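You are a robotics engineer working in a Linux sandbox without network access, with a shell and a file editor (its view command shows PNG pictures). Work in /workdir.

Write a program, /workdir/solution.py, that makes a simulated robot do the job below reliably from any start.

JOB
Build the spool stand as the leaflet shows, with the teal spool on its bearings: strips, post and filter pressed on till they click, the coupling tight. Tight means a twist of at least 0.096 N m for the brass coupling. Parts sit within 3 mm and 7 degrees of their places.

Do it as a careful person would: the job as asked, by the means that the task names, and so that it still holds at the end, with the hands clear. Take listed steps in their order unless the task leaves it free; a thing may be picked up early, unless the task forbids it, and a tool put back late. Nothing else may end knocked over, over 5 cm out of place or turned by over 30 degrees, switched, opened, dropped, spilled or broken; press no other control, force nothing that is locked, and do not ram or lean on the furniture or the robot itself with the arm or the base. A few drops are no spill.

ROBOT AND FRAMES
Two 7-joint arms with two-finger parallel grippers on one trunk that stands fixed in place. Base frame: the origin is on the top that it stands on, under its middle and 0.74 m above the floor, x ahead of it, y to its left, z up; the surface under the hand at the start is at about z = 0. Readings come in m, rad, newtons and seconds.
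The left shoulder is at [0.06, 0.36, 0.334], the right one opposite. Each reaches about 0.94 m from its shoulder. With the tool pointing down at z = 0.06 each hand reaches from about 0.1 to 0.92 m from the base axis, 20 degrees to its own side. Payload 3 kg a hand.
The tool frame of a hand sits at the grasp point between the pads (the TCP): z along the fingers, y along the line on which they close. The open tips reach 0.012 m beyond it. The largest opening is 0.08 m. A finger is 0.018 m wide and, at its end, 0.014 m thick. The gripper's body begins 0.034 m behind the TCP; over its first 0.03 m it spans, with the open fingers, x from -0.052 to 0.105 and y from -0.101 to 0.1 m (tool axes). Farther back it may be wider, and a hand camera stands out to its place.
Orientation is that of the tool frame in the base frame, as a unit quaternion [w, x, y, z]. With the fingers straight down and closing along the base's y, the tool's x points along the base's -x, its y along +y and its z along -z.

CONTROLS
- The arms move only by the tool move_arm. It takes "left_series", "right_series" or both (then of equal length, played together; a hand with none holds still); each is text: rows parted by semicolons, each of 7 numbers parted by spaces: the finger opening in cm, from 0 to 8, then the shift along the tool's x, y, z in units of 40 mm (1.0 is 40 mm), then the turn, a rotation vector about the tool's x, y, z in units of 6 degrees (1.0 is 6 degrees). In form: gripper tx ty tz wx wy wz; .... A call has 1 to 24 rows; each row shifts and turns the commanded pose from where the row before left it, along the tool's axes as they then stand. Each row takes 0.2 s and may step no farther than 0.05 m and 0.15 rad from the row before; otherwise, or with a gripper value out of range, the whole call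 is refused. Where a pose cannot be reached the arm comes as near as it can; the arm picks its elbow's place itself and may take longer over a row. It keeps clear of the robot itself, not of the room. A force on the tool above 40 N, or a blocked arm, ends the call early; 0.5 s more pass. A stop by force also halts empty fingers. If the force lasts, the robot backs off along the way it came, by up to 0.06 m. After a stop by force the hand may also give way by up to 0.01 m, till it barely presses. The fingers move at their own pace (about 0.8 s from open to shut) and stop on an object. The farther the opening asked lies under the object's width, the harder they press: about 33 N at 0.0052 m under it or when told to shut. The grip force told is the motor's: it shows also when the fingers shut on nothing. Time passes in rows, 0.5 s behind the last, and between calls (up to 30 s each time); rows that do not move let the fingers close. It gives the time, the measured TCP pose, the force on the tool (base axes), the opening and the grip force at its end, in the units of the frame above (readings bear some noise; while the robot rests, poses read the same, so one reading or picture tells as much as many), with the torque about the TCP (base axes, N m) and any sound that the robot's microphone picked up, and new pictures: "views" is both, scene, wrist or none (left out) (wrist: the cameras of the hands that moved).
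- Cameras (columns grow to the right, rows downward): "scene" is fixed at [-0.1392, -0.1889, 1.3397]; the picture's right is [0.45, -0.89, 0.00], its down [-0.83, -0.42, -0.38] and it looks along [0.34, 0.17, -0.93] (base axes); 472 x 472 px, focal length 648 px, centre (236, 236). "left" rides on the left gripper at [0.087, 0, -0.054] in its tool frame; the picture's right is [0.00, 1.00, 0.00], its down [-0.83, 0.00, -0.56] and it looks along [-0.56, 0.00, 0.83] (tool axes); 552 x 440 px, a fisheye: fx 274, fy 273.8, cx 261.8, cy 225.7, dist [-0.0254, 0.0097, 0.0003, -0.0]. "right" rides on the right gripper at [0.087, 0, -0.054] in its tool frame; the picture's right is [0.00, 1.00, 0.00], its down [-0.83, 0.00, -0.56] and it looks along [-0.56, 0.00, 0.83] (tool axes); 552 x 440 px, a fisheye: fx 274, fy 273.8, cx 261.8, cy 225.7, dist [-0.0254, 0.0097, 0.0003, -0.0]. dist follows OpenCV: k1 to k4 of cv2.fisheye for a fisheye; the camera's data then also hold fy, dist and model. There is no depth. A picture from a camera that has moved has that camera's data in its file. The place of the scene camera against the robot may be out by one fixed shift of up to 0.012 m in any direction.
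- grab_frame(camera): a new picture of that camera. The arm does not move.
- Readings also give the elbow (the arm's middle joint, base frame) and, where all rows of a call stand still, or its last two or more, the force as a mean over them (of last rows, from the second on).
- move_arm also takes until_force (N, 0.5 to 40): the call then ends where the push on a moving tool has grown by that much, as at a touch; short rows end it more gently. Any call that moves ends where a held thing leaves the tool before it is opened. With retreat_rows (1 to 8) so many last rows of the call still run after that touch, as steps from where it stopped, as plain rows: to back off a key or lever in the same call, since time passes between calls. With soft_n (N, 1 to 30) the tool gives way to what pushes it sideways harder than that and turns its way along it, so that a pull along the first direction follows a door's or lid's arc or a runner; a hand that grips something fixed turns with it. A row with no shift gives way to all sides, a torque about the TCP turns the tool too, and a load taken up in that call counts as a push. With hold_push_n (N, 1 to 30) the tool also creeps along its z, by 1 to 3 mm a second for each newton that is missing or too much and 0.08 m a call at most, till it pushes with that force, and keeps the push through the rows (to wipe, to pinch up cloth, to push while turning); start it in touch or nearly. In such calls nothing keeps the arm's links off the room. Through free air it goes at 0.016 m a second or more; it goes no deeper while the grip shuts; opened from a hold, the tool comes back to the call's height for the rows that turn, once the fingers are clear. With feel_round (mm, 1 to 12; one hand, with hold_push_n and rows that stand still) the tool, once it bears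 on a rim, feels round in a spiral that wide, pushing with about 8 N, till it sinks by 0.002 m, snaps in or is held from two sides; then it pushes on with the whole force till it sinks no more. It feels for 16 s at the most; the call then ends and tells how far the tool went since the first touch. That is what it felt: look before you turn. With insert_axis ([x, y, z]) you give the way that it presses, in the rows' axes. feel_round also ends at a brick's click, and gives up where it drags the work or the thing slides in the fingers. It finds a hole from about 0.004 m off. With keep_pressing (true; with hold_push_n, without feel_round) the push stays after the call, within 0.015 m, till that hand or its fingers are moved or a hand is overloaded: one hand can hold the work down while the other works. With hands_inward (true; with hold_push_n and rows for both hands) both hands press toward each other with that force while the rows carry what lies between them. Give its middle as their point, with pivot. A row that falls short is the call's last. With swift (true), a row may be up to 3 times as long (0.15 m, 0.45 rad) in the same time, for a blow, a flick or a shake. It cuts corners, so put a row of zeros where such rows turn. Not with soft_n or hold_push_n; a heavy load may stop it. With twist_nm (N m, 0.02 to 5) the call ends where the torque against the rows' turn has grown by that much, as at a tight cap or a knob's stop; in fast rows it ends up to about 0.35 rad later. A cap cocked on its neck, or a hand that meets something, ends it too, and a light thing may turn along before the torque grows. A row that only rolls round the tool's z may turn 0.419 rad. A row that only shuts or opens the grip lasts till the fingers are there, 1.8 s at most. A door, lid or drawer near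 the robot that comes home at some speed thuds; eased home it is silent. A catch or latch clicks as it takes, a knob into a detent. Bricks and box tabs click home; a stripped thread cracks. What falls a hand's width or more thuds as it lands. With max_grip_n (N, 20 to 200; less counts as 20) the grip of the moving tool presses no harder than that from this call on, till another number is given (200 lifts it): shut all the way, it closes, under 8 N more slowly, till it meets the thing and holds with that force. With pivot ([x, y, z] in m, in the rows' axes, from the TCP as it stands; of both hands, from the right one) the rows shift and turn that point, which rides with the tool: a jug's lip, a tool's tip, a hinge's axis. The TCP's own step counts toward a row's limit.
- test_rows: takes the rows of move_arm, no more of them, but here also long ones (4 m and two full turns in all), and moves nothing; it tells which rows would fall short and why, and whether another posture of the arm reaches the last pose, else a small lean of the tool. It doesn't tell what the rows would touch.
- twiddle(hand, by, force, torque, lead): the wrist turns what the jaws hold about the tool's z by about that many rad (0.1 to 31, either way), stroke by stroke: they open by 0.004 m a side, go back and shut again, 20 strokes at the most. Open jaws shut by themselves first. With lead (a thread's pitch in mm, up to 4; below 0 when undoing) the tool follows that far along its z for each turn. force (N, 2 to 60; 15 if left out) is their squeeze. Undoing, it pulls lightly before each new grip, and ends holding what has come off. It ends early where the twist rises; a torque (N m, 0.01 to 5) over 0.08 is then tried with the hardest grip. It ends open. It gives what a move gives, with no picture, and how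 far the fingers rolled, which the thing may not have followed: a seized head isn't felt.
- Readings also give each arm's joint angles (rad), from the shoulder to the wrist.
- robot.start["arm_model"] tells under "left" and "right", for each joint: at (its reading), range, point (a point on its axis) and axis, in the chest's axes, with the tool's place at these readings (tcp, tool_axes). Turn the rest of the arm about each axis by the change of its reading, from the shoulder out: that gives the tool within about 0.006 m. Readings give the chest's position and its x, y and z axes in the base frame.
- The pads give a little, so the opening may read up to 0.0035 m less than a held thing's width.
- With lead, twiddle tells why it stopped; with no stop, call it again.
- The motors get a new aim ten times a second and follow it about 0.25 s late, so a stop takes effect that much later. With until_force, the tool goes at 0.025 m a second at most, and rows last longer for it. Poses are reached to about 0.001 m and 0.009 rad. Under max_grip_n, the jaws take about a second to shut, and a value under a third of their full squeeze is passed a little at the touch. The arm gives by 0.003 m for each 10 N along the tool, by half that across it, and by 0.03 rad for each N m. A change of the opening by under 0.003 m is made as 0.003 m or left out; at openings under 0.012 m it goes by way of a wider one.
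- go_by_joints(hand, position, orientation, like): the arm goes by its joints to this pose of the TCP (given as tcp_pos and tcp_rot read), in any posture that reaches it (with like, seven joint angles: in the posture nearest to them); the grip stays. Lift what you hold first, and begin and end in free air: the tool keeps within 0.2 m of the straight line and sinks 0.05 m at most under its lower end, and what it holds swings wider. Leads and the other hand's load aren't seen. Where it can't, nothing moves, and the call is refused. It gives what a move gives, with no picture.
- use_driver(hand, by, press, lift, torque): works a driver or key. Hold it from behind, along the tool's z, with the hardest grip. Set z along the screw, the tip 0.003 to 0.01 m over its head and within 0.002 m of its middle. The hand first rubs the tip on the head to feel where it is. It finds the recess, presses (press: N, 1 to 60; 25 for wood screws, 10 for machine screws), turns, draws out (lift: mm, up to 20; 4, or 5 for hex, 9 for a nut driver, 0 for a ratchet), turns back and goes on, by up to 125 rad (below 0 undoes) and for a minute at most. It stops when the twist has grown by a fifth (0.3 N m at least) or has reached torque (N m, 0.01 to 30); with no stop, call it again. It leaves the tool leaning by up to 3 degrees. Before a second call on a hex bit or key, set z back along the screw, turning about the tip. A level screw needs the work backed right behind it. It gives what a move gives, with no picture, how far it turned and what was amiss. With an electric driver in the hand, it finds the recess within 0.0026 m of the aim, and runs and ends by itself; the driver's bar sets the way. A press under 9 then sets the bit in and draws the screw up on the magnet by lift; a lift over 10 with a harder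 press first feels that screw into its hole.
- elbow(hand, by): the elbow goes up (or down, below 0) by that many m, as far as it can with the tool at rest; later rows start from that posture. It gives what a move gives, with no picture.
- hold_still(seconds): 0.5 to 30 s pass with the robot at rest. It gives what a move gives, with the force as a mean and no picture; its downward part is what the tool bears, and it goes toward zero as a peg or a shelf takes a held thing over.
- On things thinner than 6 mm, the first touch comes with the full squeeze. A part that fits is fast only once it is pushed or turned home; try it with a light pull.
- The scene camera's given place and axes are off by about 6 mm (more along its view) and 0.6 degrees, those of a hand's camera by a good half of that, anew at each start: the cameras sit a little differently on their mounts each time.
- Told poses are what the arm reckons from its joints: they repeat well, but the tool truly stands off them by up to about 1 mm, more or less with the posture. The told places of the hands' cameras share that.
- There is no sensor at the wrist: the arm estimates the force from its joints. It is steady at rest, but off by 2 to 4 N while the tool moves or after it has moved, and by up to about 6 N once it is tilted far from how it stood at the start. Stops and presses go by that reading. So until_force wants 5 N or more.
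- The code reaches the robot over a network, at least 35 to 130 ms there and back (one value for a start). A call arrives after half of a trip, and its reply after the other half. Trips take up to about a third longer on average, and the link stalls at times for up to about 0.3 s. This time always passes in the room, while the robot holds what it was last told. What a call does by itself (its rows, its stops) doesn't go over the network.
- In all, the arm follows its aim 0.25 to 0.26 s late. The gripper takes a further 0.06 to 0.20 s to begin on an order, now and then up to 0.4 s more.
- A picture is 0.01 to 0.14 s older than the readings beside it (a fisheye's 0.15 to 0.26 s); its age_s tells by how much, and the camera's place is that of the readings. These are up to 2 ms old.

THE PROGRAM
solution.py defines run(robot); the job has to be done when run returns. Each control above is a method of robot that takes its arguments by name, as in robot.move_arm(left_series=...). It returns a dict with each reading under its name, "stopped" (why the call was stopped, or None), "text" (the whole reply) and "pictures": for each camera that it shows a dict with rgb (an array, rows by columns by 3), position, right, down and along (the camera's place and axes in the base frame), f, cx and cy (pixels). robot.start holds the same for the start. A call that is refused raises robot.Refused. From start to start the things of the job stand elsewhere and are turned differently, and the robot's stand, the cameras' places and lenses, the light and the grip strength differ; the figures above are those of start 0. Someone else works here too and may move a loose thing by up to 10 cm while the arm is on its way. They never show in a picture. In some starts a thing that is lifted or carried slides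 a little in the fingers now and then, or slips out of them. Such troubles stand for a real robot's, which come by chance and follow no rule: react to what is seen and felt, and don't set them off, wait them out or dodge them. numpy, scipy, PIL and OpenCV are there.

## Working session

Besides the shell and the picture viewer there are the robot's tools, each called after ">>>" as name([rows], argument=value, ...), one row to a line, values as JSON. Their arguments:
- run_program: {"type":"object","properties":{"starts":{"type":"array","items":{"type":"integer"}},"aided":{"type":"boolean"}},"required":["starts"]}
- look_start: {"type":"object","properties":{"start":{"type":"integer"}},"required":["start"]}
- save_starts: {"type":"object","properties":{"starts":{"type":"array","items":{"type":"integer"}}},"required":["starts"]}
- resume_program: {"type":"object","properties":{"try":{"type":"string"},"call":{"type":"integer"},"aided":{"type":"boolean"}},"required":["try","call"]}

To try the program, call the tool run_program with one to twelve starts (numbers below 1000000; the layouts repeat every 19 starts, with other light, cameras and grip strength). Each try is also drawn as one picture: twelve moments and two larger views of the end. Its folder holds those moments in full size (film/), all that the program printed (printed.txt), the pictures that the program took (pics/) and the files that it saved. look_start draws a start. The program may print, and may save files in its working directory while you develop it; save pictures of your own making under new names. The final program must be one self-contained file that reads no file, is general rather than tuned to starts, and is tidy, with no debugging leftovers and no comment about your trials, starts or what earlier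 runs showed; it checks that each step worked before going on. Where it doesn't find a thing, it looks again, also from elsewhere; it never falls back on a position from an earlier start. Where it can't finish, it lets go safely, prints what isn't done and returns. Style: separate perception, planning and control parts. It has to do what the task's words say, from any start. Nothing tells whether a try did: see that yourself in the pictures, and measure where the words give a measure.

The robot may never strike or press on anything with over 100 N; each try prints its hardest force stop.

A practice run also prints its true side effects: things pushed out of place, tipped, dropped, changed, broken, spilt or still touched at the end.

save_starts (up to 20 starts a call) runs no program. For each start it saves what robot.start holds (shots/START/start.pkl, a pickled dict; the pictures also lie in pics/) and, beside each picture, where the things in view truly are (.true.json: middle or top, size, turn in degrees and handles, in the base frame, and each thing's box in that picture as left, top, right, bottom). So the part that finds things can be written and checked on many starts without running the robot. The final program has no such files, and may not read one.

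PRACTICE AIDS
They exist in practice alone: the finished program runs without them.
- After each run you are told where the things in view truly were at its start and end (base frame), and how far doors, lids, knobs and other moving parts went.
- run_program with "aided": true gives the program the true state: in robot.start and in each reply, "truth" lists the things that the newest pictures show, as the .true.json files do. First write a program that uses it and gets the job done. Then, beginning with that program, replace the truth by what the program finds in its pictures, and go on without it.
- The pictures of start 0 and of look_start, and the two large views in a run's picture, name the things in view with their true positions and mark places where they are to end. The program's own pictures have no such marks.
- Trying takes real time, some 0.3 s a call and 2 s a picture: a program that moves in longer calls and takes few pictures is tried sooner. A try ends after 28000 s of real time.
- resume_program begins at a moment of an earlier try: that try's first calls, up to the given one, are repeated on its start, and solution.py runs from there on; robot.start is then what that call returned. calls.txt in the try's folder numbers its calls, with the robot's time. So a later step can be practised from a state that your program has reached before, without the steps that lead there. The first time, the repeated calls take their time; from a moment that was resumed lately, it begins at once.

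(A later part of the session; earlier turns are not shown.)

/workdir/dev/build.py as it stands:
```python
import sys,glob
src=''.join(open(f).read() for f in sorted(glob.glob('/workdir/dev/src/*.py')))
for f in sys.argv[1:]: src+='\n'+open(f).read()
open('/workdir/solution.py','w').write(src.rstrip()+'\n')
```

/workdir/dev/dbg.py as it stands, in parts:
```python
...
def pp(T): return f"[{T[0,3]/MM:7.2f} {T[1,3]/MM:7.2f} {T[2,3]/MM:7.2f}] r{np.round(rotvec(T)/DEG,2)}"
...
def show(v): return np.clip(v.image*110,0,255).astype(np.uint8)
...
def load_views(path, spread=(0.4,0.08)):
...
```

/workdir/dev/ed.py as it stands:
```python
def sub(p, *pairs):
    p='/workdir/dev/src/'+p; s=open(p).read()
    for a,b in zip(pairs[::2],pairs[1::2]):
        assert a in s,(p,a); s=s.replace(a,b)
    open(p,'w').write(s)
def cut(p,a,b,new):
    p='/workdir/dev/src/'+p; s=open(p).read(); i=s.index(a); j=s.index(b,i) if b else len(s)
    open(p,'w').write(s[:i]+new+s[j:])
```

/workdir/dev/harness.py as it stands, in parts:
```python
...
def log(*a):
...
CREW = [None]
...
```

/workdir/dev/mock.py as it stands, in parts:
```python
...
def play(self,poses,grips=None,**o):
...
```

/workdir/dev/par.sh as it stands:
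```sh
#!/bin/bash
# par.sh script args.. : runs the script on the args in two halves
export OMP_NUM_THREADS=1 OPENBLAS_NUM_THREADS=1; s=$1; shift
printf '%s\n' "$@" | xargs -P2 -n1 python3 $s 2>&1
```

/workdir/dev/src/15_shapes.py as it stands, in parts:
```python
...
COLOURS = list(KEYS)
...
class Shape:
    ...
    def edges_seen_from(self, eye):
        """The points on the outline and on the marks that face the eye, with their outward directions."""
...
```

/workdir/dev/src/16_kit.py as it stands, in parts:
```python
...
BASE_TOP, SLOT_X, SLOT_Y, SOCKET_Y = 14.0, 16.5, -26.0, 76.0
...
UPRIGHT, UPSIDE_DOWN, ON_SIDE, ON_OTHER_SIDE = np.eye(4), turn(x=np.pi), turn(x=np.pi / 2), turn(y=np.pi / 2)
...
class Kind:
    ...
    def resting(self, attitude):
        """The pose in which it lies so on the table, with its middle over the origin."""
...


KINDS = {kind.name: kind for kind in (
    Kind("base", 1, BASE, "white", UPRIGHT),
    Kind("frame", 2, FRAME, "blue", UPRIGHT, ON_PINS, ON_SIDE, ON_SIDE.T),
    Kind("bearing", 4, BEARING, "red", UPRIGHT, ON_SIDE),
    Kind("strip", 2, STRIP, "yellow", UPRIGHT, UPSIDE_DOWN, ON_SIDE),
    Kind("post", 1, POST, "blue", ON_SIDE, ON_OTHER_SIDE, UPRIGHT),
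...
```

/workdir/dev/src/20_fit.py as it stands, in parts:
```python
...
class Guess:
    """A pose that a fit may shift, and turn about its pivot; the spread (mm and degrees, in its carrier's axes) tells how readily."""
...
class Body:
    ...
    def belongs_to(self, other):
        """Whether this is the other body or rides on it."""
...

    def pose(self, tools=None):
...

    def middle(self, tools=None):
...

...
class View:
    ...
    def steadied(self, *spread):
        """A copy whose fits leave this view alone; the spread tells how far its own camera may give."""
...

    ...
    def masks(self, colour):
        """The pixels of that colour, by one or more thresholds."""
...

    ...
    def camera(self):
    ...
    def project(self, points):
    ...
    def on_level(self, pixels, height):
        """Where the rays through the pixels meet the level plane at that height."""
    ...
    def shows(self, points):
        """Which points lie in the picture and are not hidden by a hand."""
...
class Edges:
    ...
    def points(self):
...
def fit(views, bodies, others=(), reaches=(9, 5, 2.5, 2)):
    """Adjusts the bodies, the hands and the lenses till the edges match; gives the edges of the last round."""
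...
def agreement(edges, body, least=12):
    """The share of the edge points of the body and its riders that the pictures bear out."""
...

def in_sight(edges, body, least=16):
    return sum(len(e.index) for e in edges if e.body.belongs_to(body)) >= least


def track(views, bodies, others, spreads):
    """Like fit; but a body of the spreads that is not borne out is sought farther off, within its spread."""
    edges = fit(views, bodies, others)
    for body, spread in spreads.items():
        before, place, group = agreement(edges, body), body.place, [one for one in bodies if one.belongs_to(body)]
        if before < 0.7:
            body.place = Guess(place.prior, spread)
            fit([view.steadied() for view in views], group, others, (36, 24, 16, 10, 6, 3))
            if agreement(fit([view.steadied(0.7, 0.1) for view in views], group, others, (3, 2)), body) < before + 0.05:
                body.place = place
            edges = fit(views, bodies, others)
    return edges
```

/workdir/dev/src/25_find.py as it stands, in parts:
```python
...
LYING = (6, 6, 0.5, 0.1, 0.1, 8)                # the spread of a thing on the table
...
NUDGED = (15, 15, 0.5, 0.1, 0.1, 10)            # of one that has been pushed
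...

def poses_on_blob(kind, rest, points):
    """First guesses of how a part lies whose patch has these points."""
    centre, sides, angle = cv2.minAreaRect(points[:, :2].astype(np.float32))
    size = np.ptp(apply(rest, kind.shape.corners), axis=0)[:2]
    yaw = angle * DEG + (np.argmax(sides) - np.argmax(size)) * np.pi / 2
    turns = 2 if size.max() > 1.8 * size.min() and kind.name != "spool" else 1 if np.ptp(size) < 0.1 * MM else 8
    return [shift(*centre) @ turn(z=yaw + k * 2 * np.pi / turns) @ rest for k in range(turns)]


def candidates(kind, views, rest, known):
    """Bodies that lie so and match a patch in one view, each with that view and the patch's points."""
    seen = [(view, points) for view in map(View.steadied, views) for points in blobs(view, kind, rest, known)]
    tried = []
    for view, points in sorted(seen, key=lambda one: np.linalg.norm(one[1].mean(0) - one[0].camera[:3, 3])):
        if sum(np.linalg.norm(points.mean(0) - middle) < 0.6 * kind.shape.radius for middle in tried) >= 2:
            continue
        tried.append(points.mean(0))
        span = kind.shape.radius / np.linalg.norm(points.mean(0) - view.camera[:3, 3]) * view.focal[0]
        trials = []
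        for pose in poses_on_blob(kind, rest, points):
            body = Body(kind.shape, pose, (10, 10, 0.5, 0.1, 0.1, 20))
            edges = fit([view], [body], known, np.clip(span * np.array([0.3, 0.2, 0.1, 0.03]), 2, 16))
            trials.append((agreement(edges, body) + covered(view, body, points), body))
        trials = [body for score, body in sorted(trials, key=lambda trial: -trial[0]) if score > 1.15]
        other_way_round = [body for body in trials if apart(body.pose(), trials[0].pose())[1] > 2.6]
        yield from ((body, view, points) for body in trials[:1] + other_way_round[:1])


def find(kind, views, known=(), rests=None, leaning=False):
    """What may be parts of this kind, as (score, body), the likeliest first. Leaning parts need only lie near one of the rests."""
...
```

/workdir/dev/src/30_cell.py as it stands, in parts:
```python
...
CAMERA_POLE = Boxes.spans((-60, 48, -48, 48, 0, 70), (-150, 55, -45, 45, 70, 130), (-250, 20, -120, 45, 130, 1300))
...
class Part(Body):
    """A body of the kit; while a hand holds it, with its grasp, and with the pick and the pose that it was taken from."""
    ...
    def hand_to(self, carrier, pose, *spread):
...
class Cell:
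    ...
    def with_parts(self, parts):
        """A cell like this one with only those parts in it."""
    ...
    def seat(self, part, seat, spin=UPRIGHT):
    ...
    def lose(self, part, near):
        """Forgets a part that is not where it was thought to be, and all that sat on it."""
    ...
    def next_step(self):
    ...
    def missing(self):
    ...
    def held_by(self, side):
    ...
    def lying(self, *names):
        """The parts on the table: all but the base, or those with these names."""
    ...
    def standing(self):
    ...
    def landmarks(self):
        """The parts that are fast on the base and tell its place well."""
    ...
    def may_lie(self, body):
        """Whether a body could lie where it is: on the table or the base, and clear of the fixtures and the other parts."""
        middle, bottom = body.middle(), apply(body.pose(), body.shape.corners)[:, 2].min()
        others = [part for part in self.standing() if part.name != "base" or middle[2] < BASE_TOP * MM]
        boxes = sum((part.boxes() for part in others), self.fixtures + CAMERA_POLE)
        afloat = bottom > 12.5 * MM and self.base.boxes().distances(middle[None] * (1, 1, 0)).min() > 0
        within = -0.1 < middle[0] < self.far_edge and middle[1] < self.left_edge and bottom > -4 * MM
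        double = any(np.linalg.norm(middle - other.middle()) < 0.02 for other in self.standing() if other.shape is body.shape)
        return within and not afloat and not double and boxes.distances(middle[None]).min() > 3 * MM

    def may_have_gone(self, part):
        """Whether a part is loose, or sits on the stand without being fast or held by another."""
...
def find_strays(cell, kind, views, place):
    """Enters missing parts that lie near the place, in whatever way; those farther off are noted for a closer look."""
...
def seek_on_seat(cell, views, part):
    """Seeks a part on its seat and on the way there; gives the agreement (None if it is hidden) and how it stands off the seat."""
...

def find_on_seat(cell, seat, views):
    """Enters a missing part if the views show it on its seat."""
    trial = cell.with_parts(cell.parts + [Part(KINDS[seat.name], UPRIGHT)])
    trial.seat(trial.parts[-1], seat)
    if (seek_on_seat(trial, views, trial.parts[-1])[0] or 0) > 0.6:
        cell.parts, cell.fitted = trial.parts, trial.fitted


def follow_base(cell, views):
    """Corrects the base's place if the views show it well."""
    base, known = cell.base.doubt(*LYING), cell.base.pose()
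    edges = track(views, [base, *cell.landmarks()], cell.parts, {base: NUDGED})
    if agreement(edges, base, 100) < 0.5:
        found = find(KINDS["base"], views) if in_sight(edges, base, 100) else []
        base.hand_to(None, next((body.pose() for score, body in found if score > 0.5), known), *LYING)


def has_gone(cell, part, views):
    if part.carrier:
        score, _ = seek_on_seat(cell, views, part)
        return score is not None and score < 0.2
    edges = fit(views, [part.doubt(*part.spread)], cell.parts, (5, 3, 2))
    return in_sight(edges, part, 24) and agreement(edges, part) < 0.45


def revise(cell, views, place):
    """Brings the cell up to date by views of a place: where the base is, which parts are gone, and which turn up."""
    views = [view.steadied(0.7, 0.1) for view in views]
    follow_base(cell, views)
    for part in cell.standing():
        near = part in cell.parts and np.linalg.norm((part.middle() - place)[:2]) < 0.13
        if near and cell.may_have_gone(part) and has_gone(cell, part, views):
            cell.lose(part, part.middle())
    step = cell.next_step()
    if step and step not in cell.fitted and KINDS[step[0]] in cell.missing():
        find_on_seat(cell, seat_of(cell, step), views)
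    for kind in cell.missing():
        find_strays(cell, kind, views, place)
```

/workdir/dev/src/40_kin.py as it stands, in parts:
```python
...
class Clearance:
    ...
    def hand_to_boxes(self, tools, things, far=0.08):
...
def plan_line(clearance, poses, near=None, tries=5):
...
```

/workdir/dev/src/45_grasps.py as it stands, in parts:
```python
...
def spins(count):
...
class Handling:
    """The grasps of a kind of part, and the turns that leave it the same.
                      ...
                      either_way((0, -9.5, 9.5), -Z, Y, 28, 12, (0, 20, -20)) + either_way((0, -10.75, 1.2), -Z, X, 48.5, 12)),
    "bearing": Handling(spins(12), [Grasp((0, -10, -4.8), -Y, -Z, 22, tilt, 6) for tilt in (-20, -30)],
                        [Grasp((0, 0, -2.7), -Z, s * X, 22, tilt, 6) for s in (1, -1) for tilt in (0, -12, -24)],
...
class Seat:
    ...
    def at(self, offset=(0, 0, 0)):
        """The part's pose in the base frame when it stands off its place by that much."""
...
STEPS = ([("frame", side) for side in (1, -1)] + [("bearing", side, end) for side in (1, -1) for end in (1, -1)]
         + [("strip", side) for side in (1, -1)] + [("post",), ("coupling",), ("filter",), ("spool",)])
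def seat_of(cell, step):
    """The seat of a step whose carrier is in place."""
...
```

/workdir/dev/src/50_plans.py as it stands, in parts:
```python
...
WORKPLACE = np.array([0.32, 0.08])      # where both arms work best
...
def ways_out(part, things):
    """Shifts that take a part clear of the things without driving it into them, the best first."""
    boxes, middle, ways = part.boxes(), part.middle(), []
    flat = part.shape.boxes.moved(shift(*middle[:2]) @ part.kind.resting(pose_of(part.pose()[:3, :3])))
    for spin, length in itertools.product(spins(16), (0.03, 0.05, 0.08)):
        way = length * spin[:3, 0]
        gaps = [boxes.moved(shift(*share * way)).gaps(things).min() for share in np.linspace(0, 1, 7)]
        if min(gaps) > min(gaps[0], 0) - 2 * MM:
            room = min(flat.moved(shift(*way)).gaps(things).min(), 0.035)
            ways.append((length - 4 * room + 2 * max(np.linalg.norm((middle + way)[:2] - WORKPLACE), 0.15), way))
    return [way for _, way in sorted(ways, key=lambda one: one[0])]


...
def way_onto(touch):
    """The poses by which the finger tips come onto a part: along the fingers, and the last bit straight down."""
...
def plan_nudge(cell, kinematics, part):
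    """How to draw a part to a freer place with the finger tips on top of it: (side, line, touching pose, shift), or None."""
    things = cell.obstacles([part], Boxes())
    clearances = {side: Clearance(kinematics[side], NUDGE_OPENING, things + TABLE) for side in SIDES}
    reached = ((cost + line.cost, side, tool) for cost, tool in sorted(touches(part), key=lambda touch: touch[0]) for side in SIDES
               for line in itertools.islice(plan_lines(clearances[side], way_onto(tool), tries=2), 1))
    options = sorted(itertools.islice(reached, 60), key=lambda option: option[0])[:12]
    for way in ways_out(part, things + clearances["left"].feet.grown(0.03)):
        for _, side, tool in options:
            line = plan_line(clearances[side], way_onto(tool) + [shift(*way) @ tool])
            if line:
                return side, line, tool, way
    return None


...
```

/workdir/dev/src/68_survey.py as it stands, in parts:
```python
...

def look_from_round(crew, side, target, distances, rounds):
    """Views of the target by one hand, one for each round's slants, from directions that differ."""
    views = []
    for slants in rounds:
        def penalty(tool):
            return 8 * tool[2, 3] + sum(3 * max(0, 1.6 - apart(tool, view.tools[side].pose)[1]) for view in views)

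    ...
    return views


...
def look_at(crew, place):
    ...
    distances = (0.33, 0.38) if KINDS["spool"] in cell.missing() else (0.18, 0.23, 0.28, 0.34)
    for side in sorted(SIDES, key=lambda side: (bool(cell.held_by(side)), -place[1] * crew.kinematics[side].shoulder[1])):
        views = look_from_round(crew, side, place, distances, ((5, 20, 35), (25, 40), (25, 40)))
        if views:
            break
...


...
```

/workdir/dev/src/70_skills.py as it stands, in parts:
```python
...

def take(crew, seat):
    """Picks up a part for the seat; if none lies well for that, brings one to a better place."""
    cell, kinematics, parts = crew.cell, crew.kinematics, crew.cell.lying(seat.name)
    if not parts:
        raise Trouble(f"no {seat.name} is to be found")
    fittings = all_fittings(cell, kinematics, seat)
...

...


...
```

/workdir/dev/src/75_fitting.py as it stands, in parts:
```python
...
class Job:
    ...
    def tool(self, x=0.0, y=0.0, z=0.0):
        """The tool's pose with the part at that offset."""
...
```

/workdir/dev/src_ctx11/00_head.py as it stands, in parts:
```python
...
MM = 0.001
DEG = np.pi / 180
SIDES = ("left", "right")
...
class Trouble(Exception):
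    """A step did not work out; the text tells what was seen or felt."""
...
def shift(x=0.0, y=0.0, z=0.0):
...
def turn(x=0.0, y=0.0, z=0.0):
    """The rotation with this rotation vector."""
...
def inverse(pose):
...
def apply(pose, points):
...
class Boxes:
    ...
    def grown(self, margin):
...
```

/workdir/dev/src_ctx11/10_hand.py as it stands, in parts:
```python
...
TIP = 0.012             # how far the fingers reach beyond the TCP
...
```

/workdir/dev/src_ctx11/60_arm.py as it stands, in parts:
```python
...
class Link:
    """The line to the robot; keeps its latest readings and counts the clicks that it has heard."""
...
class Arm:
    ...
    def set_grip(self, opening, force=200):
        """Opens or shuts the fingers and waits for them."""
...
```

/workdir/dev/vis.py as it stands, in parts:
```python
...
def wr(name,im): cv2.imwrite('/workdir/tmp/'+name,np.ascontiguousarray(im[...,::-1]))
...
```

View /workdir/tmp/a.png

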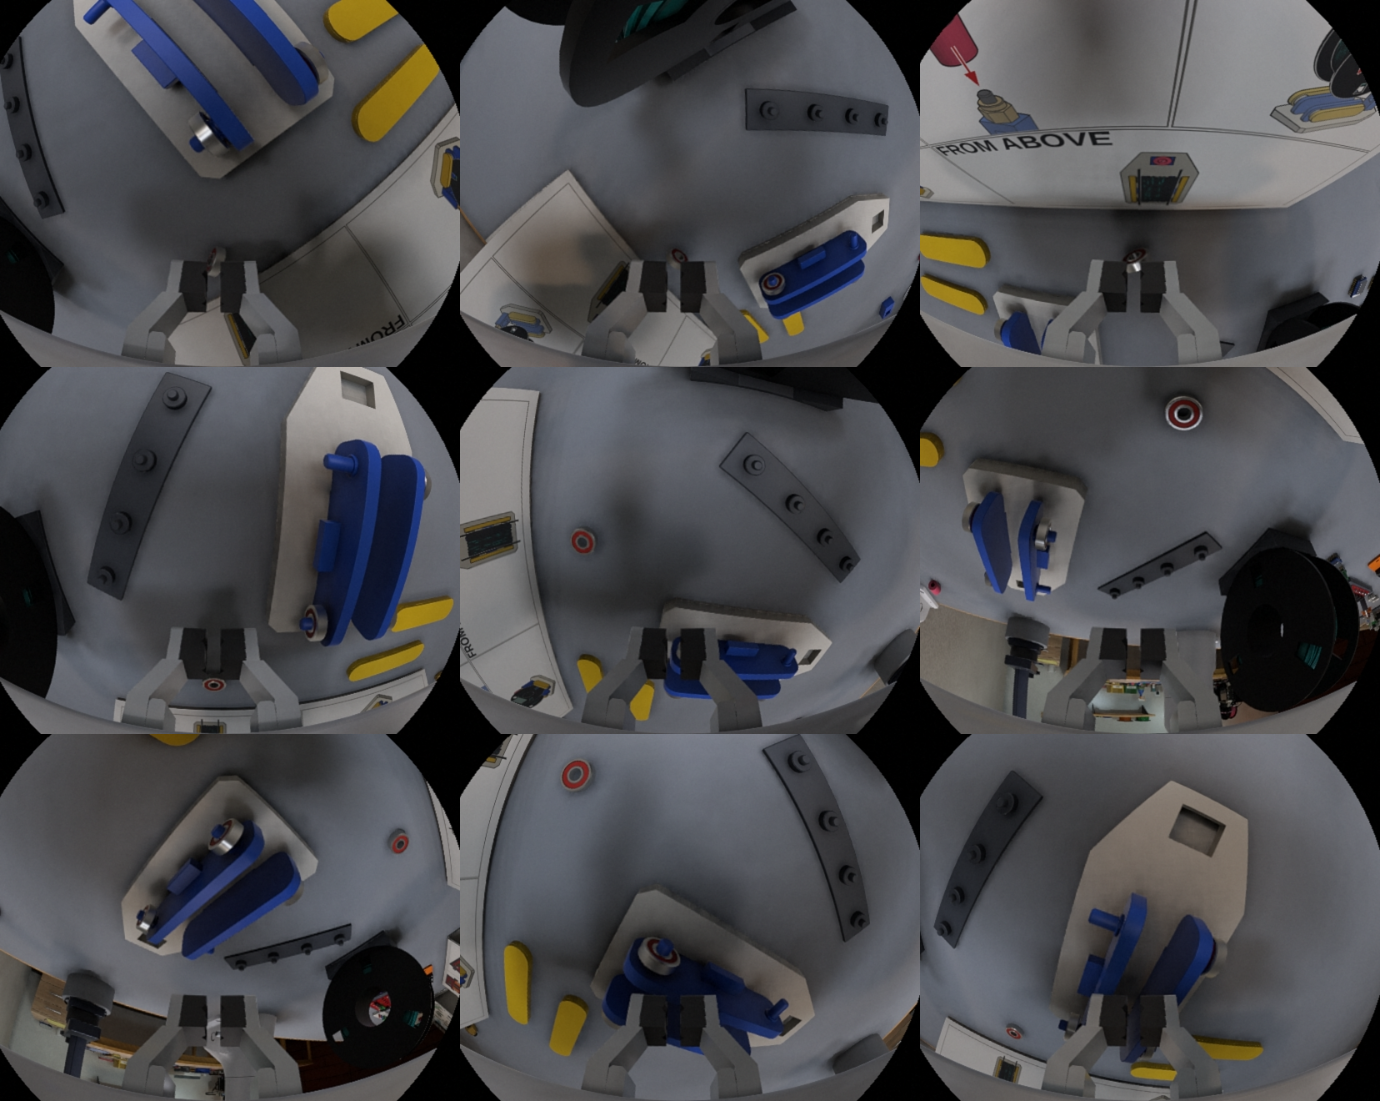

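```bash
cd /workdir; export OMP_NUM_THREADS=1 OPENBLAS_NUM_THREADS=1; cat > dev/t_stray.py <<'E'
exec(open('dev/load.py').read())
import os
run=os.environ.get('RUN','074_start24'); kind=KINDS[os.environ.get('K','bearing')]
for n in sys.argv[1:]:
    crew,V=load_views(glob.glob(f'runs/{run}/rev_{int(n):04d}_*.pkl')[0]); cell=crew.cell; t=time.time()
    V=[v.steadied(0.7,0.1) for v in V]
    true=np.array((0.522,-0.144,0.012) if int(n)<660 else (0.509,-0.123,0.011) if int(n)<1195 else (0.494,-0.113,0.011))
    vis=[round(float(np.linalg.norm(v.camera[:3,3]-true)),2) for v in V if v.shows(true[None]).all()]
    rests = kind.rests + [shift(z=BASE_TOP * MM) @ kind.resting(attitude) for attitude in kind.attitudes]
    A=find(kind,V,cell.standing(),rests); B=find(kind, V, cell.standing(), [kind.resting(turn(x=k * np.pi / 6)) for k in range(12)], leaning=True)
    f=lambda L:' '.join(f"{s:.2f}{'' if cell.may_lie(b) else '!'}{(b.middle()/MM).round().astype(int)}{b.pose()[:3,2].round(1)}" for s,b in L[:2] if s>0.1)
    print(n,vis,'|',f(A),'|',f(B),f'{time.time()-t:.0f}s',flush=True)
E
dev/par.sh dev/t_stray.py 347 361 392 442 476 679 696 746 899 917 1187 1212 1226 1429 1447 1684 | sort -n | sed 's/  */ /g'
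```

```text
347 [0.18, 0.14] | 1.00![ 339 -173 14][-0. -0. 1.] 1.00![ 301 -155 14][-0. -0. 1.] | 0.85![ 295 -154 10][ 0.8 -0.2 0.5] 0.85![ 295 -154 10][-0.8 0.2 -0.5] 5s
361 [] | 1.00![ 301 -155 14][ 0. -0. 1.] 1.00![ 339 -173 14][-0. -0. 1.] | 0.65![ 343 -168 10][-0.5 -0.7 0.5] 0.65![ 343 -168 10][ 0.5 0.7 -0.5] 4s
392 [0.3, 0.21, 0.36] | 0.94![ 339 -172 14][-0. -0. 1.] 0.91![ 301 -154 14][-0. -0. 1.] | 0.40![ 298 -158 11][0.6 0.6 0.5] 0.40![ 298 -158 11][-0.6 -0.6 -0.5] 9s
442 [] | 1.00![ 301 -155 14][ 0. -0. 1.] 0.99![ 301 -155 14][-0. -0. 1.] | 0.73![ 304 -161 10][-0.3 0.8 0.5] 0.73![ 304 -161 10][ 0.3 -0.8 -0.5] 2s
476 [0.16, 0.26, 0.32] | 0.99![ 340 -173 14][-0. -0. 1.] 0.98![ 302 -155 14][-0. -0. 1.] | 0.73![ 335 -176 12][0.7 0.4 0.5] 0.73![ 335 -176 12][-0.7 -0.4 -0.5] 3s
679 [0.18, 0.15] | 0.18[ 510 -122 3][0. 0. 1.] 0.13[ 501 -127 14][0. 0. 1.] | 0.12[ 509 -122 3][0.1 0.1 1. ] 0.12[ 509 -122 3][-0.1 -0.1 -1. ] 3s
696 [] | | 0s
746 [0.23, 0.36] | | 0s
899 [] | | 1s
917 [0.17, 0.29] | | 0s
1187 [0.16, 0.16, 0.26] | 0.51[ 508 -123 11][ 0.8 0.6 -0. ] 0.51[ 508 -123 11][-0.8 -0.6 0. ] | 0.90[ 509 -123 10][-0.9 -0.5 0. ] 0.90[ 509 -123 10][ 0.9 0.5 -0. ] 3s
1212 [0.16, 0.17] | | 0s
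1226 [0.21, 0.28] | | 1s
1429 [] | 0.34![124 202 15][-0. -0. 1.] | 1s
1447 [0.23, 0.18] | 0.24![ 491 -107 18][0. 0. 1.] 0.19[ 494 -108 14][0. 0. 1.] | 0.75[ 502 -109 10][-0.9 -0.4 0.1] 0.75[ 502 -109 10][ 0.9 0.4 -0.1] 2s
1684 [0.21] | 0.22[ 503 -108 3][-0. -0. 1.] | 0.28[ 494 -113 11][ 0.1 -0.9 0.5] 0.28[ 494 -113 11][-0.1 0.9 -0.5] 1s
```

```bash
cd /workdir; export OMP_NUM_THREADS=1 OPENBLAS_NUM_THREADS=1; cat > /tmp/c.py <<'E'
exec(open('dev/load.py').read())
run='074_start24'; ims=[]
for n in sys.argv[1:]:
    crew,V=load_views(glob.glob(f'runs/{run}/rev_{int(n):04d}_*.pkl')[0])
    true=np.array((0.522,-0.144,0.012) if int(n)<660 else (0.509,-0.123,0.011) if int(n)<1195 else (0.502,-0.109,0.011))
    for v in V:
        if v.shows(true[None]).all() and np.linalg.norm(v.camera[:3,3]-true)<0.27:
            c=v.project(true).astype(int); sl=np.s_[max(c[1]-30,0):c[1]+30,max(c[0]-30,0):c[0]+30]
            a=cv2.resize(show(v)[sl],(150,150),interpolation=cv2.INTER_CUBIC); m=cv2.resize((v.masks('red')[0][sl]*255).astype(np.uint8),(150,150),interpolation=cv2.INTER_NEAREST)
            cv2.putText(a,n,(2,14),0,0.5,(255,255,0)); ims.append(np.vstack([a,np.dstack([m]*3)]))
while len(ims)%8: ims.append(ims[0]*0)
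wr('a.png',np.vstack([np.hstack(ims[k:k+8]) for k in range(0,len(ims),8)]))
E
python3 /tmp/c.py 347 392 476 679 746 917 1187 1212 1226 1447 1684
```

```text
(no output)
```

View /workdir/tmp/a.png

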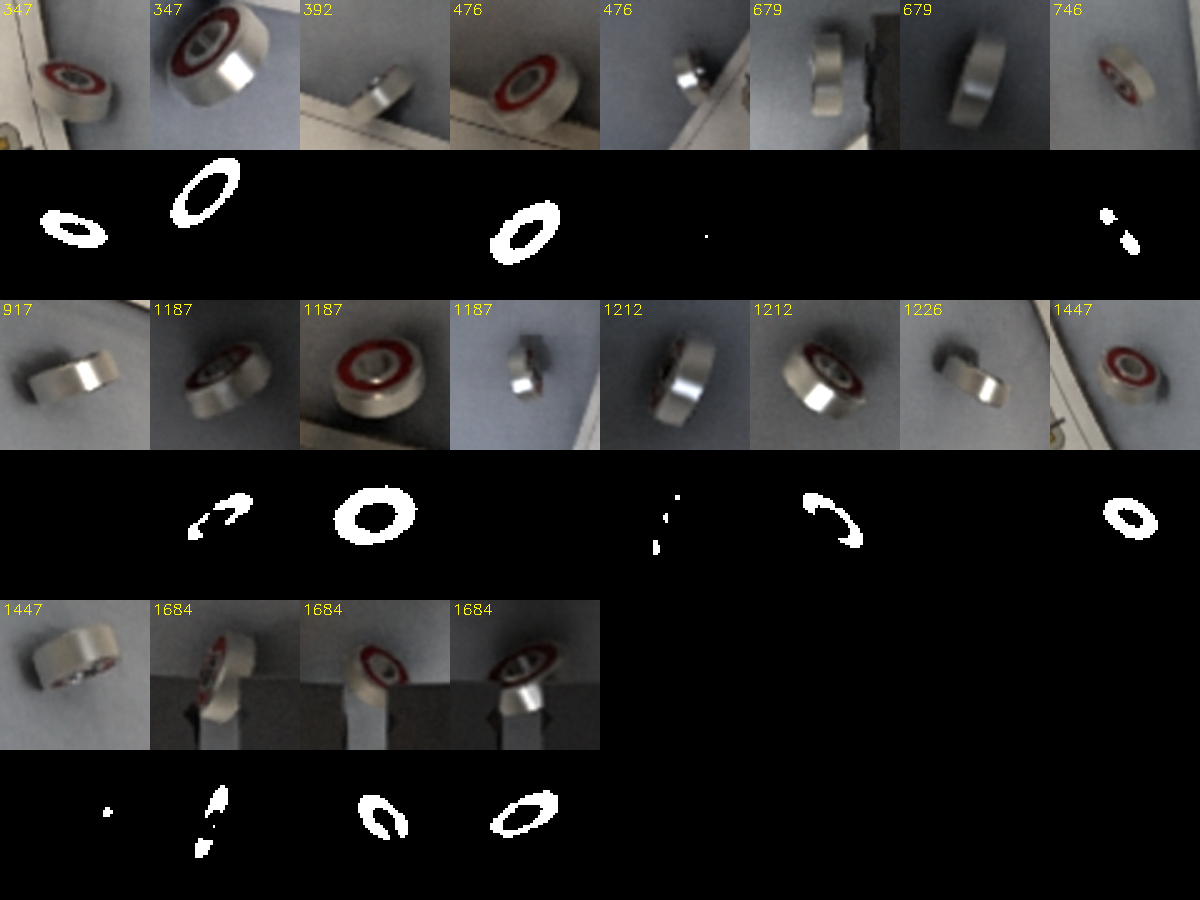

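```bash
cd /workdir; export OMP_NUM_THREADS=1 OPENBLAS_NUM_THREADS=1; cat > /tmp/e.py <<'E'
exec(open('dev/ed.py').read())
cut('25_find.py','def poses_on_blob','def candidates','''def poses_on_blob(view, kind, rest, points):
    """First guesses of how a part lies whose patch has these points."""
    shape, (centre, sides, angle) = kind.shape, cv2.minAreaRect(points[:, :2].astype(np.float32))
    size = np.ptp(apply(rest, shape.corners), axis=0)[:2]
    yaw = angle * DEG + (np.argmax(sides) - np.argmax(size)) * np.pi / 2
    long = size.max() > max(1.8 * size.min(), 0.03) and kind.name != "spool"
    for spin in spins(2 if long else 1 if np.ptp(size) < 0.1 * MM else 8):
        pose = shift(*centre) @ turn(z=yaw) @ spin @ rest
        index, _ = shape.edges_seen_from(apply(inverse(pose), view.camera[:3, 3]))
        outline = apply(pose, shape.points[index[shape.colours[index] == COLOURS.index(kind.colour)]])
        if len(outline):
            middle, _, _ = cv2.minAreaRect(view.on_level(view.project(outline), points[0, 2])[:, :2].astype(np.float32))
            yield shift(*np.subtract(centre, middle)) @ pose


''')
sub('25_find.py','poses_on_blob(kind, rest, points):\n            body','poses_on_blob(view, kind, rest, points):\n            body')
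E
python3 /tmp/e.py; grep -n "def poses_on_blob" -B3 -A22 dev/src/25_find.py | grep -n "def " ; dev/par.sh dev/t_stray.py 347 361 392 442 476 679 696 746 899 917 1187 1212 1226 1429 1447 1684 | sort -n | sed 's/  */ /g; s/[01]\.[0-9]*![^]]*][^]]*]//g'; dev/par.sh dev/t_find2.py 0 1 2 3 4 5 6 7 8 9 10 11 12 13 14 15 16 17 18 | sed 's/| old[^|]*//'
```

```text
4:46:def poses_on_blob(view, kind, rest, points):
19:61-def candidates(kind, views, rest, known):
347 [0.18, 0.14] |   | 0.88[ 526 -141 11][0.6 0.8 0. ] 0.88[ 526 -141 11][-0.6 -0.8 -0. ] 7s
361 [] |   |   5s
392 [0.3, 0.21, 0.36] |   |   14s
442 [] |   |   3s
476 [0.16, 0.26, 0.32] |  0.99[ 527 -141 11][-0.6 -0.8 0. ] | 0.90[ 528 -141 8][-0.6 -0.8 0. ] 0.90[ 528 -141 8][ 0.6 0.8 -0. ] 7s
679 [0.18, 0.15] | 1.00[ 509 -123 11][0.9 0.4 0. ] 1.00[ 509 -123 11][-0.9 -0.4 -0. ] | 0.90[ 509 -123 11][ 0.9 0.5 -0. ] 0.90[ 509 -123 11][-0.9 -0.5 0. ] 5s
696 [] | | 0s
746 [0.23, 0.36] |   | 1s
899 [] | | 1s
917 [0.17, 0.29] | | 0s
1187 [0.16, 0.16, 0.26] | 0.89[ 509 -123 11][ 0.9 0.5 -0. ] 0.88[ 509 -123 11][-0.9 -0.5 0. ] | 0.90[ 509 -123 10][-0.9 -0.5 0. ] 0.90[ 508 -123 11][ 0.9 0.5 -0. ] 4s
1212 [0.16, 0.17] |   |   1s
1226 [0.21, 0.28] |   | 1s
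1429 [] |   | 1s
1447 [0.23, 0.18] | 1.00[ 502 -109 11][-0.9 -0.4 0. ] 1.00[ 502 -109 11][ 0.9 0.4 -0. ] | 0.90[ 503 -110 10][-0.9 -0.4 0. ] 0.90[ 503 -110 10][ 0.9 0.4 -0. ] 3s
1684 [0.21] | 0.93[ 502 -109 11][ 0.9 0.4 -0. ] 0.93[ 502 -109 11][-0.9 -0.4 0. ] | 0.68[ 502 -109 11][ 0.9 0.4 -0. ] 0.68[ 502 -109 11][-0.9 -0.4 0. ] 2s
0 | new ba5 sp4 fr4 st5 po4 be3 fi4 co4
1 | new ba2 sp1 fr4 st3 po5 be3 fi3 co4
2 | new ba3 sp4 fr5 st5 po4 be3 fi4
3 | new ba3 sp5 fr5 st3 po5 be5 fi4 co1
5 | new ba2 sp3 fr3 st2 po4 be3 fi1 co2
4 | new ba5 sp4 fr7 st4 po4 be5 fi6 co5
7 | new ba2 sp3 fr3 st4 po2 be2 fi3 co4
6 | new ba3 sp3 fr8 st5 po2 be7 fi1 co0
8 | new ba6 sp9 fr10 st4 po4 be9 fi4 co4
9 | new ba1 sp2 fr3 st2 po2 be0 fi2 co5
10 | new ba3 sp1 fr3 st3 po2 be4 fi5 co3
11 | new ba5 sp6 fr8 st5 po5 be6 fi6 co4
12 | new ba2 sp2 fr8 st1 po1 be7 fi4 co2
13 | new ba1 sp2 fr3 st1 po0 be2 fi3 co3
14 | new ba2 sp3 fr4 st2 po1 be4 fi4 co2
15 | new ba5 sp4 fr4 st5 po5 be4 fi5 co6
16 | new ba2 sp2 fr1 st2 po1 be1 fi1 co1
17 | new ba5 sp5 fr6 st4 po4 be5 fi4 co6
18 | new ba2 sp1 fr6 st5 po2 be3 fi4 co3
```

```bash
cd /workdir; export OMP_NUM_THREADS=1 OPENBLAS_NUM_THREADS=1; cat runs/07[34]_start*/log.txt | grep "  fit ba" | awk '{for(i=1;i<=NF;i++) if($i=="ba"){print int($(i+1)*10)/10; break}}' | sort -n | uniq -c | tr '\n' ' '; echo; for k in st fr po; do echo -n "$k: "; cat runs/07[34]_start*/log.txt | grep "  fit $k" | awk '{print int($4*10)/10}' | sort -n | uniq -c | tr '\n' ' '; echo; done; sed -n 120,146p dev/src/00_head.py
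```

```text
      4 0.5      16 0.6      63 0.7     213 0.8     122 0.9      19 1 
st:       5 0       4 0.5      12 0.6      15 0.7       1 0.8     106 0.9      25 1 
fr:       4 0.6       2 0.7      17 0.8      90 0.9       4 1 
po:       1 0.6      10 0.7      19 0.8      22 0.9       3 1 
    def grown(self, margin):
        return Boxes(self.poses, self.halves + margin)

    def distances(self, points):
        """Signed distance of each point to each box."""
        rots = self.poses[:, :3, :3]
        local = points @ rots.transpose(1, 0, 2).reshape(3, -1)
        local = local.reshape(*points.shape[:-1], -1, 3) - np.einsum("bi,bij->bj", self.poses[:, :3, 3], rots)
        over = np.abs(local) - self.halves
        x, y, z = over[..., 0], over[..., 1], over[..., 2]
        outside = np.sqrt(np.maximum(x, 0) ** 2 + np.maximum(y, 0) ** 2 + np.maximum(z, 0) ** 2)
        return outside + np.minimum(np.maximum(np.maximum(x, y), z), 0)

    def gaps(self, other):
        """The gap between each of these boxes and each of the others."""
        a, b = np.indices((len(self), len(other))).reshape(2, -1)
        return box_gaps(self.poses[a], self.halves[a], other.poses[b], other.halves[b]).reshape(len(self), len(other))

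    def near(self, points, distance):
        """Those of the boxes that may come within this distance of the box round the points."""
        points = points.reshape(-1, 3)
        low, high = points.min(0) - distance, points.max(0) + distance
        extents = np.einsum("bij,bj->bi", np.abs(self.poses[:, :3, :3]), self.halves)
        keep = ((self.poses[:, :3, 3] + extents > low) & (self.poses[:, :3, 3] - extents < high)).all(1)
        return Boxes(self.poses[keep], self.halves[keep])

    def hide(self, eye, points):
```

```bash
cd /workdir; export OMP_NUM_THREADS=1 OPENBLAS_NUM_THREADS=1; cat > /tmp/e.py <<'E'
exec(open('dev/ed.py').read())
cut('20_fit.py','def track(',None,'''def track(views, bodies, others, spreads):
    """Like fit; but a body of the spreads that is not borne out is sought farther off, within its spread.

    A long body that lies about is also sought along its length, where its sides alone would go on matching.
    """
    edges = fit(views, bodies, others)
    for body, spread in spreads.items():
        best, place, group = agreement(edges, body), body.place, [one for one in bodies if one.belongs_to(body)]
        start, size, count = place.prior, np.ptp(body.shape.corners, axis=0), points_seen(edges, body)
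        long = not body.carrier and size.max() > 1.8 * np.median(size)
        for along in (0, 0.03, -0.03, 0.06, -0.06)[:5 if long else 1]:
            if best < 0.72:
                body.place = Guess(start @ shift(*along * (size == size.max())), spread)
                fit([view.steadied() for view in views], group, others, (36, 24, 16, 10, 6, 3))
                trial = fit([view.steadied(0.7, 0.1) for view in views], group, others, (3, 2))
                score = agreement(trial, body, max(12, count * bool(along)))
                if score > best + (0.15 if along else 0.05):
                    best, place = score, body.place
                body.place = place
                edges = fit(views, bodies, others)
    return edges


''')
sub('20_fit.py','''def in_sight(edges, body, least=16):
    return sum(len(e.index) for e in edges if e.body.belongs_to(body)) >= least
''','''def points_seen(edges, body):
    return sum(len(e.index) for e in edges if e.body.belongs_to(body))


def in_sight(edges, body, least=16):
    return points_seen(edges, body) >= least
''')
sub('30_cell.py','others), self.fixtures + CAMERA_POLE)','others), self.fixtures.grown(-6 * MM) + CAMERA_POLE)')
cut('30_cell.py','def find_on_seat','def has_gone','''def find_on_seat(cell, seat, views):
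    """Enters a part that is missing, or was taken to lie just there, if the views show it on its seat; tells whether they do."""
    kind = KINDS[seat.name]
    mistaken = [part for part in cell.lying(kind.name) if np.linalg.norm(part.middle() - apply(seat.at(), kind.shape.middle)) < 0.012]
    if not mistaken and kind not in cell.missing():
        return False
    trial = cell.with_parts([part for part in cell.parts if part not in mistaken] + [Part(kind, UPRIGHT)])
    trial.seat(trial.parts[-1], seat)
    if (seek_on_seat(trial, views, trial.parts[-1])[0] or 0) > 0.6:
        cell.parts, cell.fitted = trial.parts, trial.fitted
    return seat.step in cell.fitted


def follow_base(cell, views):
    """Corrects the base's place; tells whether the views bear it out."""
    base, group, known = cell.base, [cell.base, *cell.landmarks()], cell.base.pose()

    def match(pose):
        base.hand_to(None, pose, *LYING)
        return agreement(track(views, group, cell.parts, {base: NUDGED}), base, 100), base.pose()

    matches = [match(known)]
    if matches[0][0] < 0.65:
        matches += [match(body.pose()) for _, body in find(KINDS["base"], views)[:2]]
    score, pose = max(matches, key=lambda one: one[0])
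    base.hand_to(None, pose if score > 0.5 else known, *LYING)
    return score > 0.55


''')
cut('30_cell.py','def revise',None,'''def revise(cell, views, place):
    """Brings the cell up to date by views of a place: where the base is, which parts are gone, and which turn up."""
    def near(part, distance):
        return part in cell.parts and np.linalg.norm((part.middle() - place)[:2]) < distance

    views = [view.steadied(0.7, 0.1) for view in views]
    stand_seen = near(cell.base, 0.1) and follow_base(cell, views)
    for part in cell.standing():
        if near(part, 0.13) and (stand_seen or not part.carrier) and cell.may_have_gone(part) and has_gone(cell, part, views):
            cell.lose(part, part.middle())
    for step in STEPS if stand_seen else ():
        if step not in cell.fitted and not find_on_seat(cell, seat_of(cell, step), views):
            break
    for kind in cell.missing():
        find_strays(cell, kind, views, place)


''')
sub('45_grasps.py','"bearing": Handling(spins(12), [Grasp','"bearing": Handling([spin @ face for face in (UPRIGHT, UPSIDE_DOWN) for spin in spins(12)],\n                        [Grasp')
sub('68_survey.py','''    for side in sorted(SIDES, key=lambda side: (bool''','''    rounds = [(5, 20, 35)] + ([(45, 35)] * 3 if KINDS["bearing"] in cell.missing() else [(25, 40)] * 2)     # a bearing may be on its rim
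    for side in sorted(SIDES, key=lambda side: (bool''','distances, ((5, 20, 35), (25, 40), (25, 40)))\n        if views','distances, rounds)\n        if views')
sub('70_skills.py','''            take(crew, seat)
            continue
''','''            take(crew, seat)
            if cell.next_step() != seat.step or seat.step in cell.fitted or seat.carrier not in cell.parts:
                raise Trouble("the stand has changed")
            continue
''')
sub('50_plans.py','''    """Shifts that take a part clear of the things without driving it into them, the best first."""''','''    """Shifts that take a part clear of the things without driving it into them, the best first.

    Drawn along its axis, a part that stands on its edge falls flat, and a round one does not roll.
    """''','''            ways.append((length - 4 * room + 2 * max(np.linalg.norm((middle + way)[:2] - WORKPLACE), 0.15), way))''',
'''            remote, axial = max(np.linalg.norm((middle + way)[:2] - WORKPLACE), 0.15), abs(spin[:3, 0] @ part.pose()[:3, 2])
            ways.append((length - 4 * room + 2 * remote - 0.1 * axial, way))''',
'''            line = plan_line(clearances[side], way_onto(tool) + [shift(*way) @ tool])
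''','''            slipped_off = np.array([shift(*share * way - (tool[2, 3] - TIP) * Z) @ tool for share in (0.7, 0.85, 1)])
            free = clearances[side].hand_to_boxes(slipped_off, things).min() > 0
            line = free and plan_line(clearances[side], way_onto(tool) + [shift(*way) @ tool])
''')
E
cat dev/ed.py; python3 /tmp/e.py; cat > /tmp/r.py <<'E'
exec(open('dev/load.py').read())
for n in sys.argv[1:]:
    crew,V=load_views(glob.glob(f'runs/074_start24/rev_{int(n):04d}_*.pkl')[0]); cell=crew.cell; t=time.time(); b=cell.base.pose()
    ok=follow_base(cell,[v.steadied(.7,.1) for v in V]); print(n,ok,pp(b),'->',pp(cell.base.pose()),f'{time.time()-t:.0f}s')
E
python3 /tmp/r.py 361 696 1708 1721 1758
```

```text
def sub(p, *pairs):
    p='/workdir/dev/src/'+p; s=open(p).read()
    for a,b in zip(pairs[::2],pairs[1::2]):
        assert a in s,(p,a); s=s.replace(a,b)
    open(p,'w').write(s)
def cut(p,a,b,new):
    p='/workdir/dev/src/'+p; s=open(p).read(); i=s.index(a); j=s.index(b,i) if b else len(s)
    open(p,'w').write(s[:i]+new+s[j:])
361 True [ 359.40  -19.59   -0.38] r[ 0.04  0.04 89.5 ] -> [ 359.58  -20.24   -0.39] r[ 0.03  0.04 90.  ] 0s
696 True [ 365.63  -21.48   -0.25] r[-0.12  0.06 86.56] -> [ 361.09  -22.81   -0.19] r[-0.09  0.05 88.43] 0s
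1708 True [ 361.40  -16.22    0.07] r[-0.08  0.03 85.85] -> [ 322.46  -24.25   -0.26] r[-0.01  0.03 88.44] 2s
1721 True [ 361.40  -16.22    0.07] r[-0.08  0.03 85.85] -> [ 322.35  -24.39   -0.15] r[-0.05  0.02 88.37] 2s
1758 True [ 359.08  -17.57   -0.03] r[-0.08  0.03 90.93] -> [ 322.44  -24.75   -0.08] r[-0.08  0.04 88.56] 1s
```

```bash
cd /workdir; cat > dev/x_drop.py <<'E'
# ---- inject drops ----
MAX_TROUBLES = 40
DROP_P = 0.16; DROP_KINDS = ('frame', 'bearing', 'strip', 'post', 'coupling', 'filter')
_drng = np.random.default_rng(int(time.time())); DROPPED = set()
_call2 = Link.call
def _dropping(self, name, **kw):
    crew = CREW[0]
    part = crew and hasattr(crew, 'cell') and name == 'go_by_joints' and crew.cell.held_by(kw['hand'])
    if part and part.name in DROP_KINDS and crew.cell.next_step() not in DROPPED and crew.arms[kw['hand']].grip == 0 and _drng.random() < DROP_P:
        arm = crew.arms[kw['hand']]; way = np.array(kw['position']) - arm.pose[:3, 3]; way[2] = max(way[2], 0)
        if arm.pose[2, 3] > 0.1 and (arm.pose[2, 3] > 0.16 or np.linalg.norm(way) < 0.1):
            DROPPED.add(crew.cell.next_step()); way = way * min(1, 0.1 / np.linalg.norm(way))
            log('INJECT drop', part.name, np.round(arm.pose[:3, 3], 3), np.round(way, 3)); print('inject', part.name)
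            wide = min(arm.opening + 0.02, 0.08)
            arm.play([shift(*way * k / 4) @ arm.aim for k in range(1, 5)], [wide] * 4)
            arm.set_grip(0)
            raise Trouble('injected but not empty')
    return _call2(self, name, **kw)
Link.call = _dropping
E
sed -n 120,200p dev/harness.py | cut -c1-200; python3 dev/build.py dev/harness.py dev/x_drop.py
```

```text
Cell.lose = _lost
_enter = Cell.enter
def _entered(self, kind, pose, leans=False): log("enter", kind.name, "mid", np.round(apply(pose, kind.shape.middle), 3), "up", np.round(pose[2, :3], 2), "LEANS" * int(leans)); return _enter(self, kind
Cell.enter = _entered
_run = run
def run(robot):
    import glob
    global Crew, take_stock
    t0 = time.time()
    if robot.start['clock'] > 0:
        me = os.getcwd().rsplit('_start', 1)[1]
        for f in sorted(glob.glob(f'/workdir/runs/*_start{me}/ck_[0-9]*.pkl'), reverse=True):
            r = pickle.load(open(f, 'rb'))['readings']
            if -0.3 < robot.start['clock'] - r['clock'] < 31 and max(np.abs(np.subtract(r[s + '_tcp_pos'], robot.start[s + '_tcp_pos'])).max() for s in SIDES) < 2e-3: break
        else: return print('no checkpoint', robot.start['clock'])
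        crew = restored(robot, f); log('from', f); crew.was_troubled = crew.troubles and 'back_off' in open(os.path.dirname(f) + '/log.txt').read().split('CHECKPOINT ' + f[-8:-4])[0][-200:]
        Crew = lambda robot: crew
        def take_stock(crew):
            if crew.was_troubled or any(a.way_out for a in crew.arms.values()): persist(crew, recover)
    try: _run(robot)
    except Exception as e:
        log(traceback.format_exc()); print('crashed:', repr(e))
    checkpoint(CREW[0], f'{CALLS[0]:04d}'); log('END', len(CREW[0].cell.done), f'{time.time() - t0:.0f}s'); print('done', len(CREW[0].cell.done), 'calls', CALLS[0])
```

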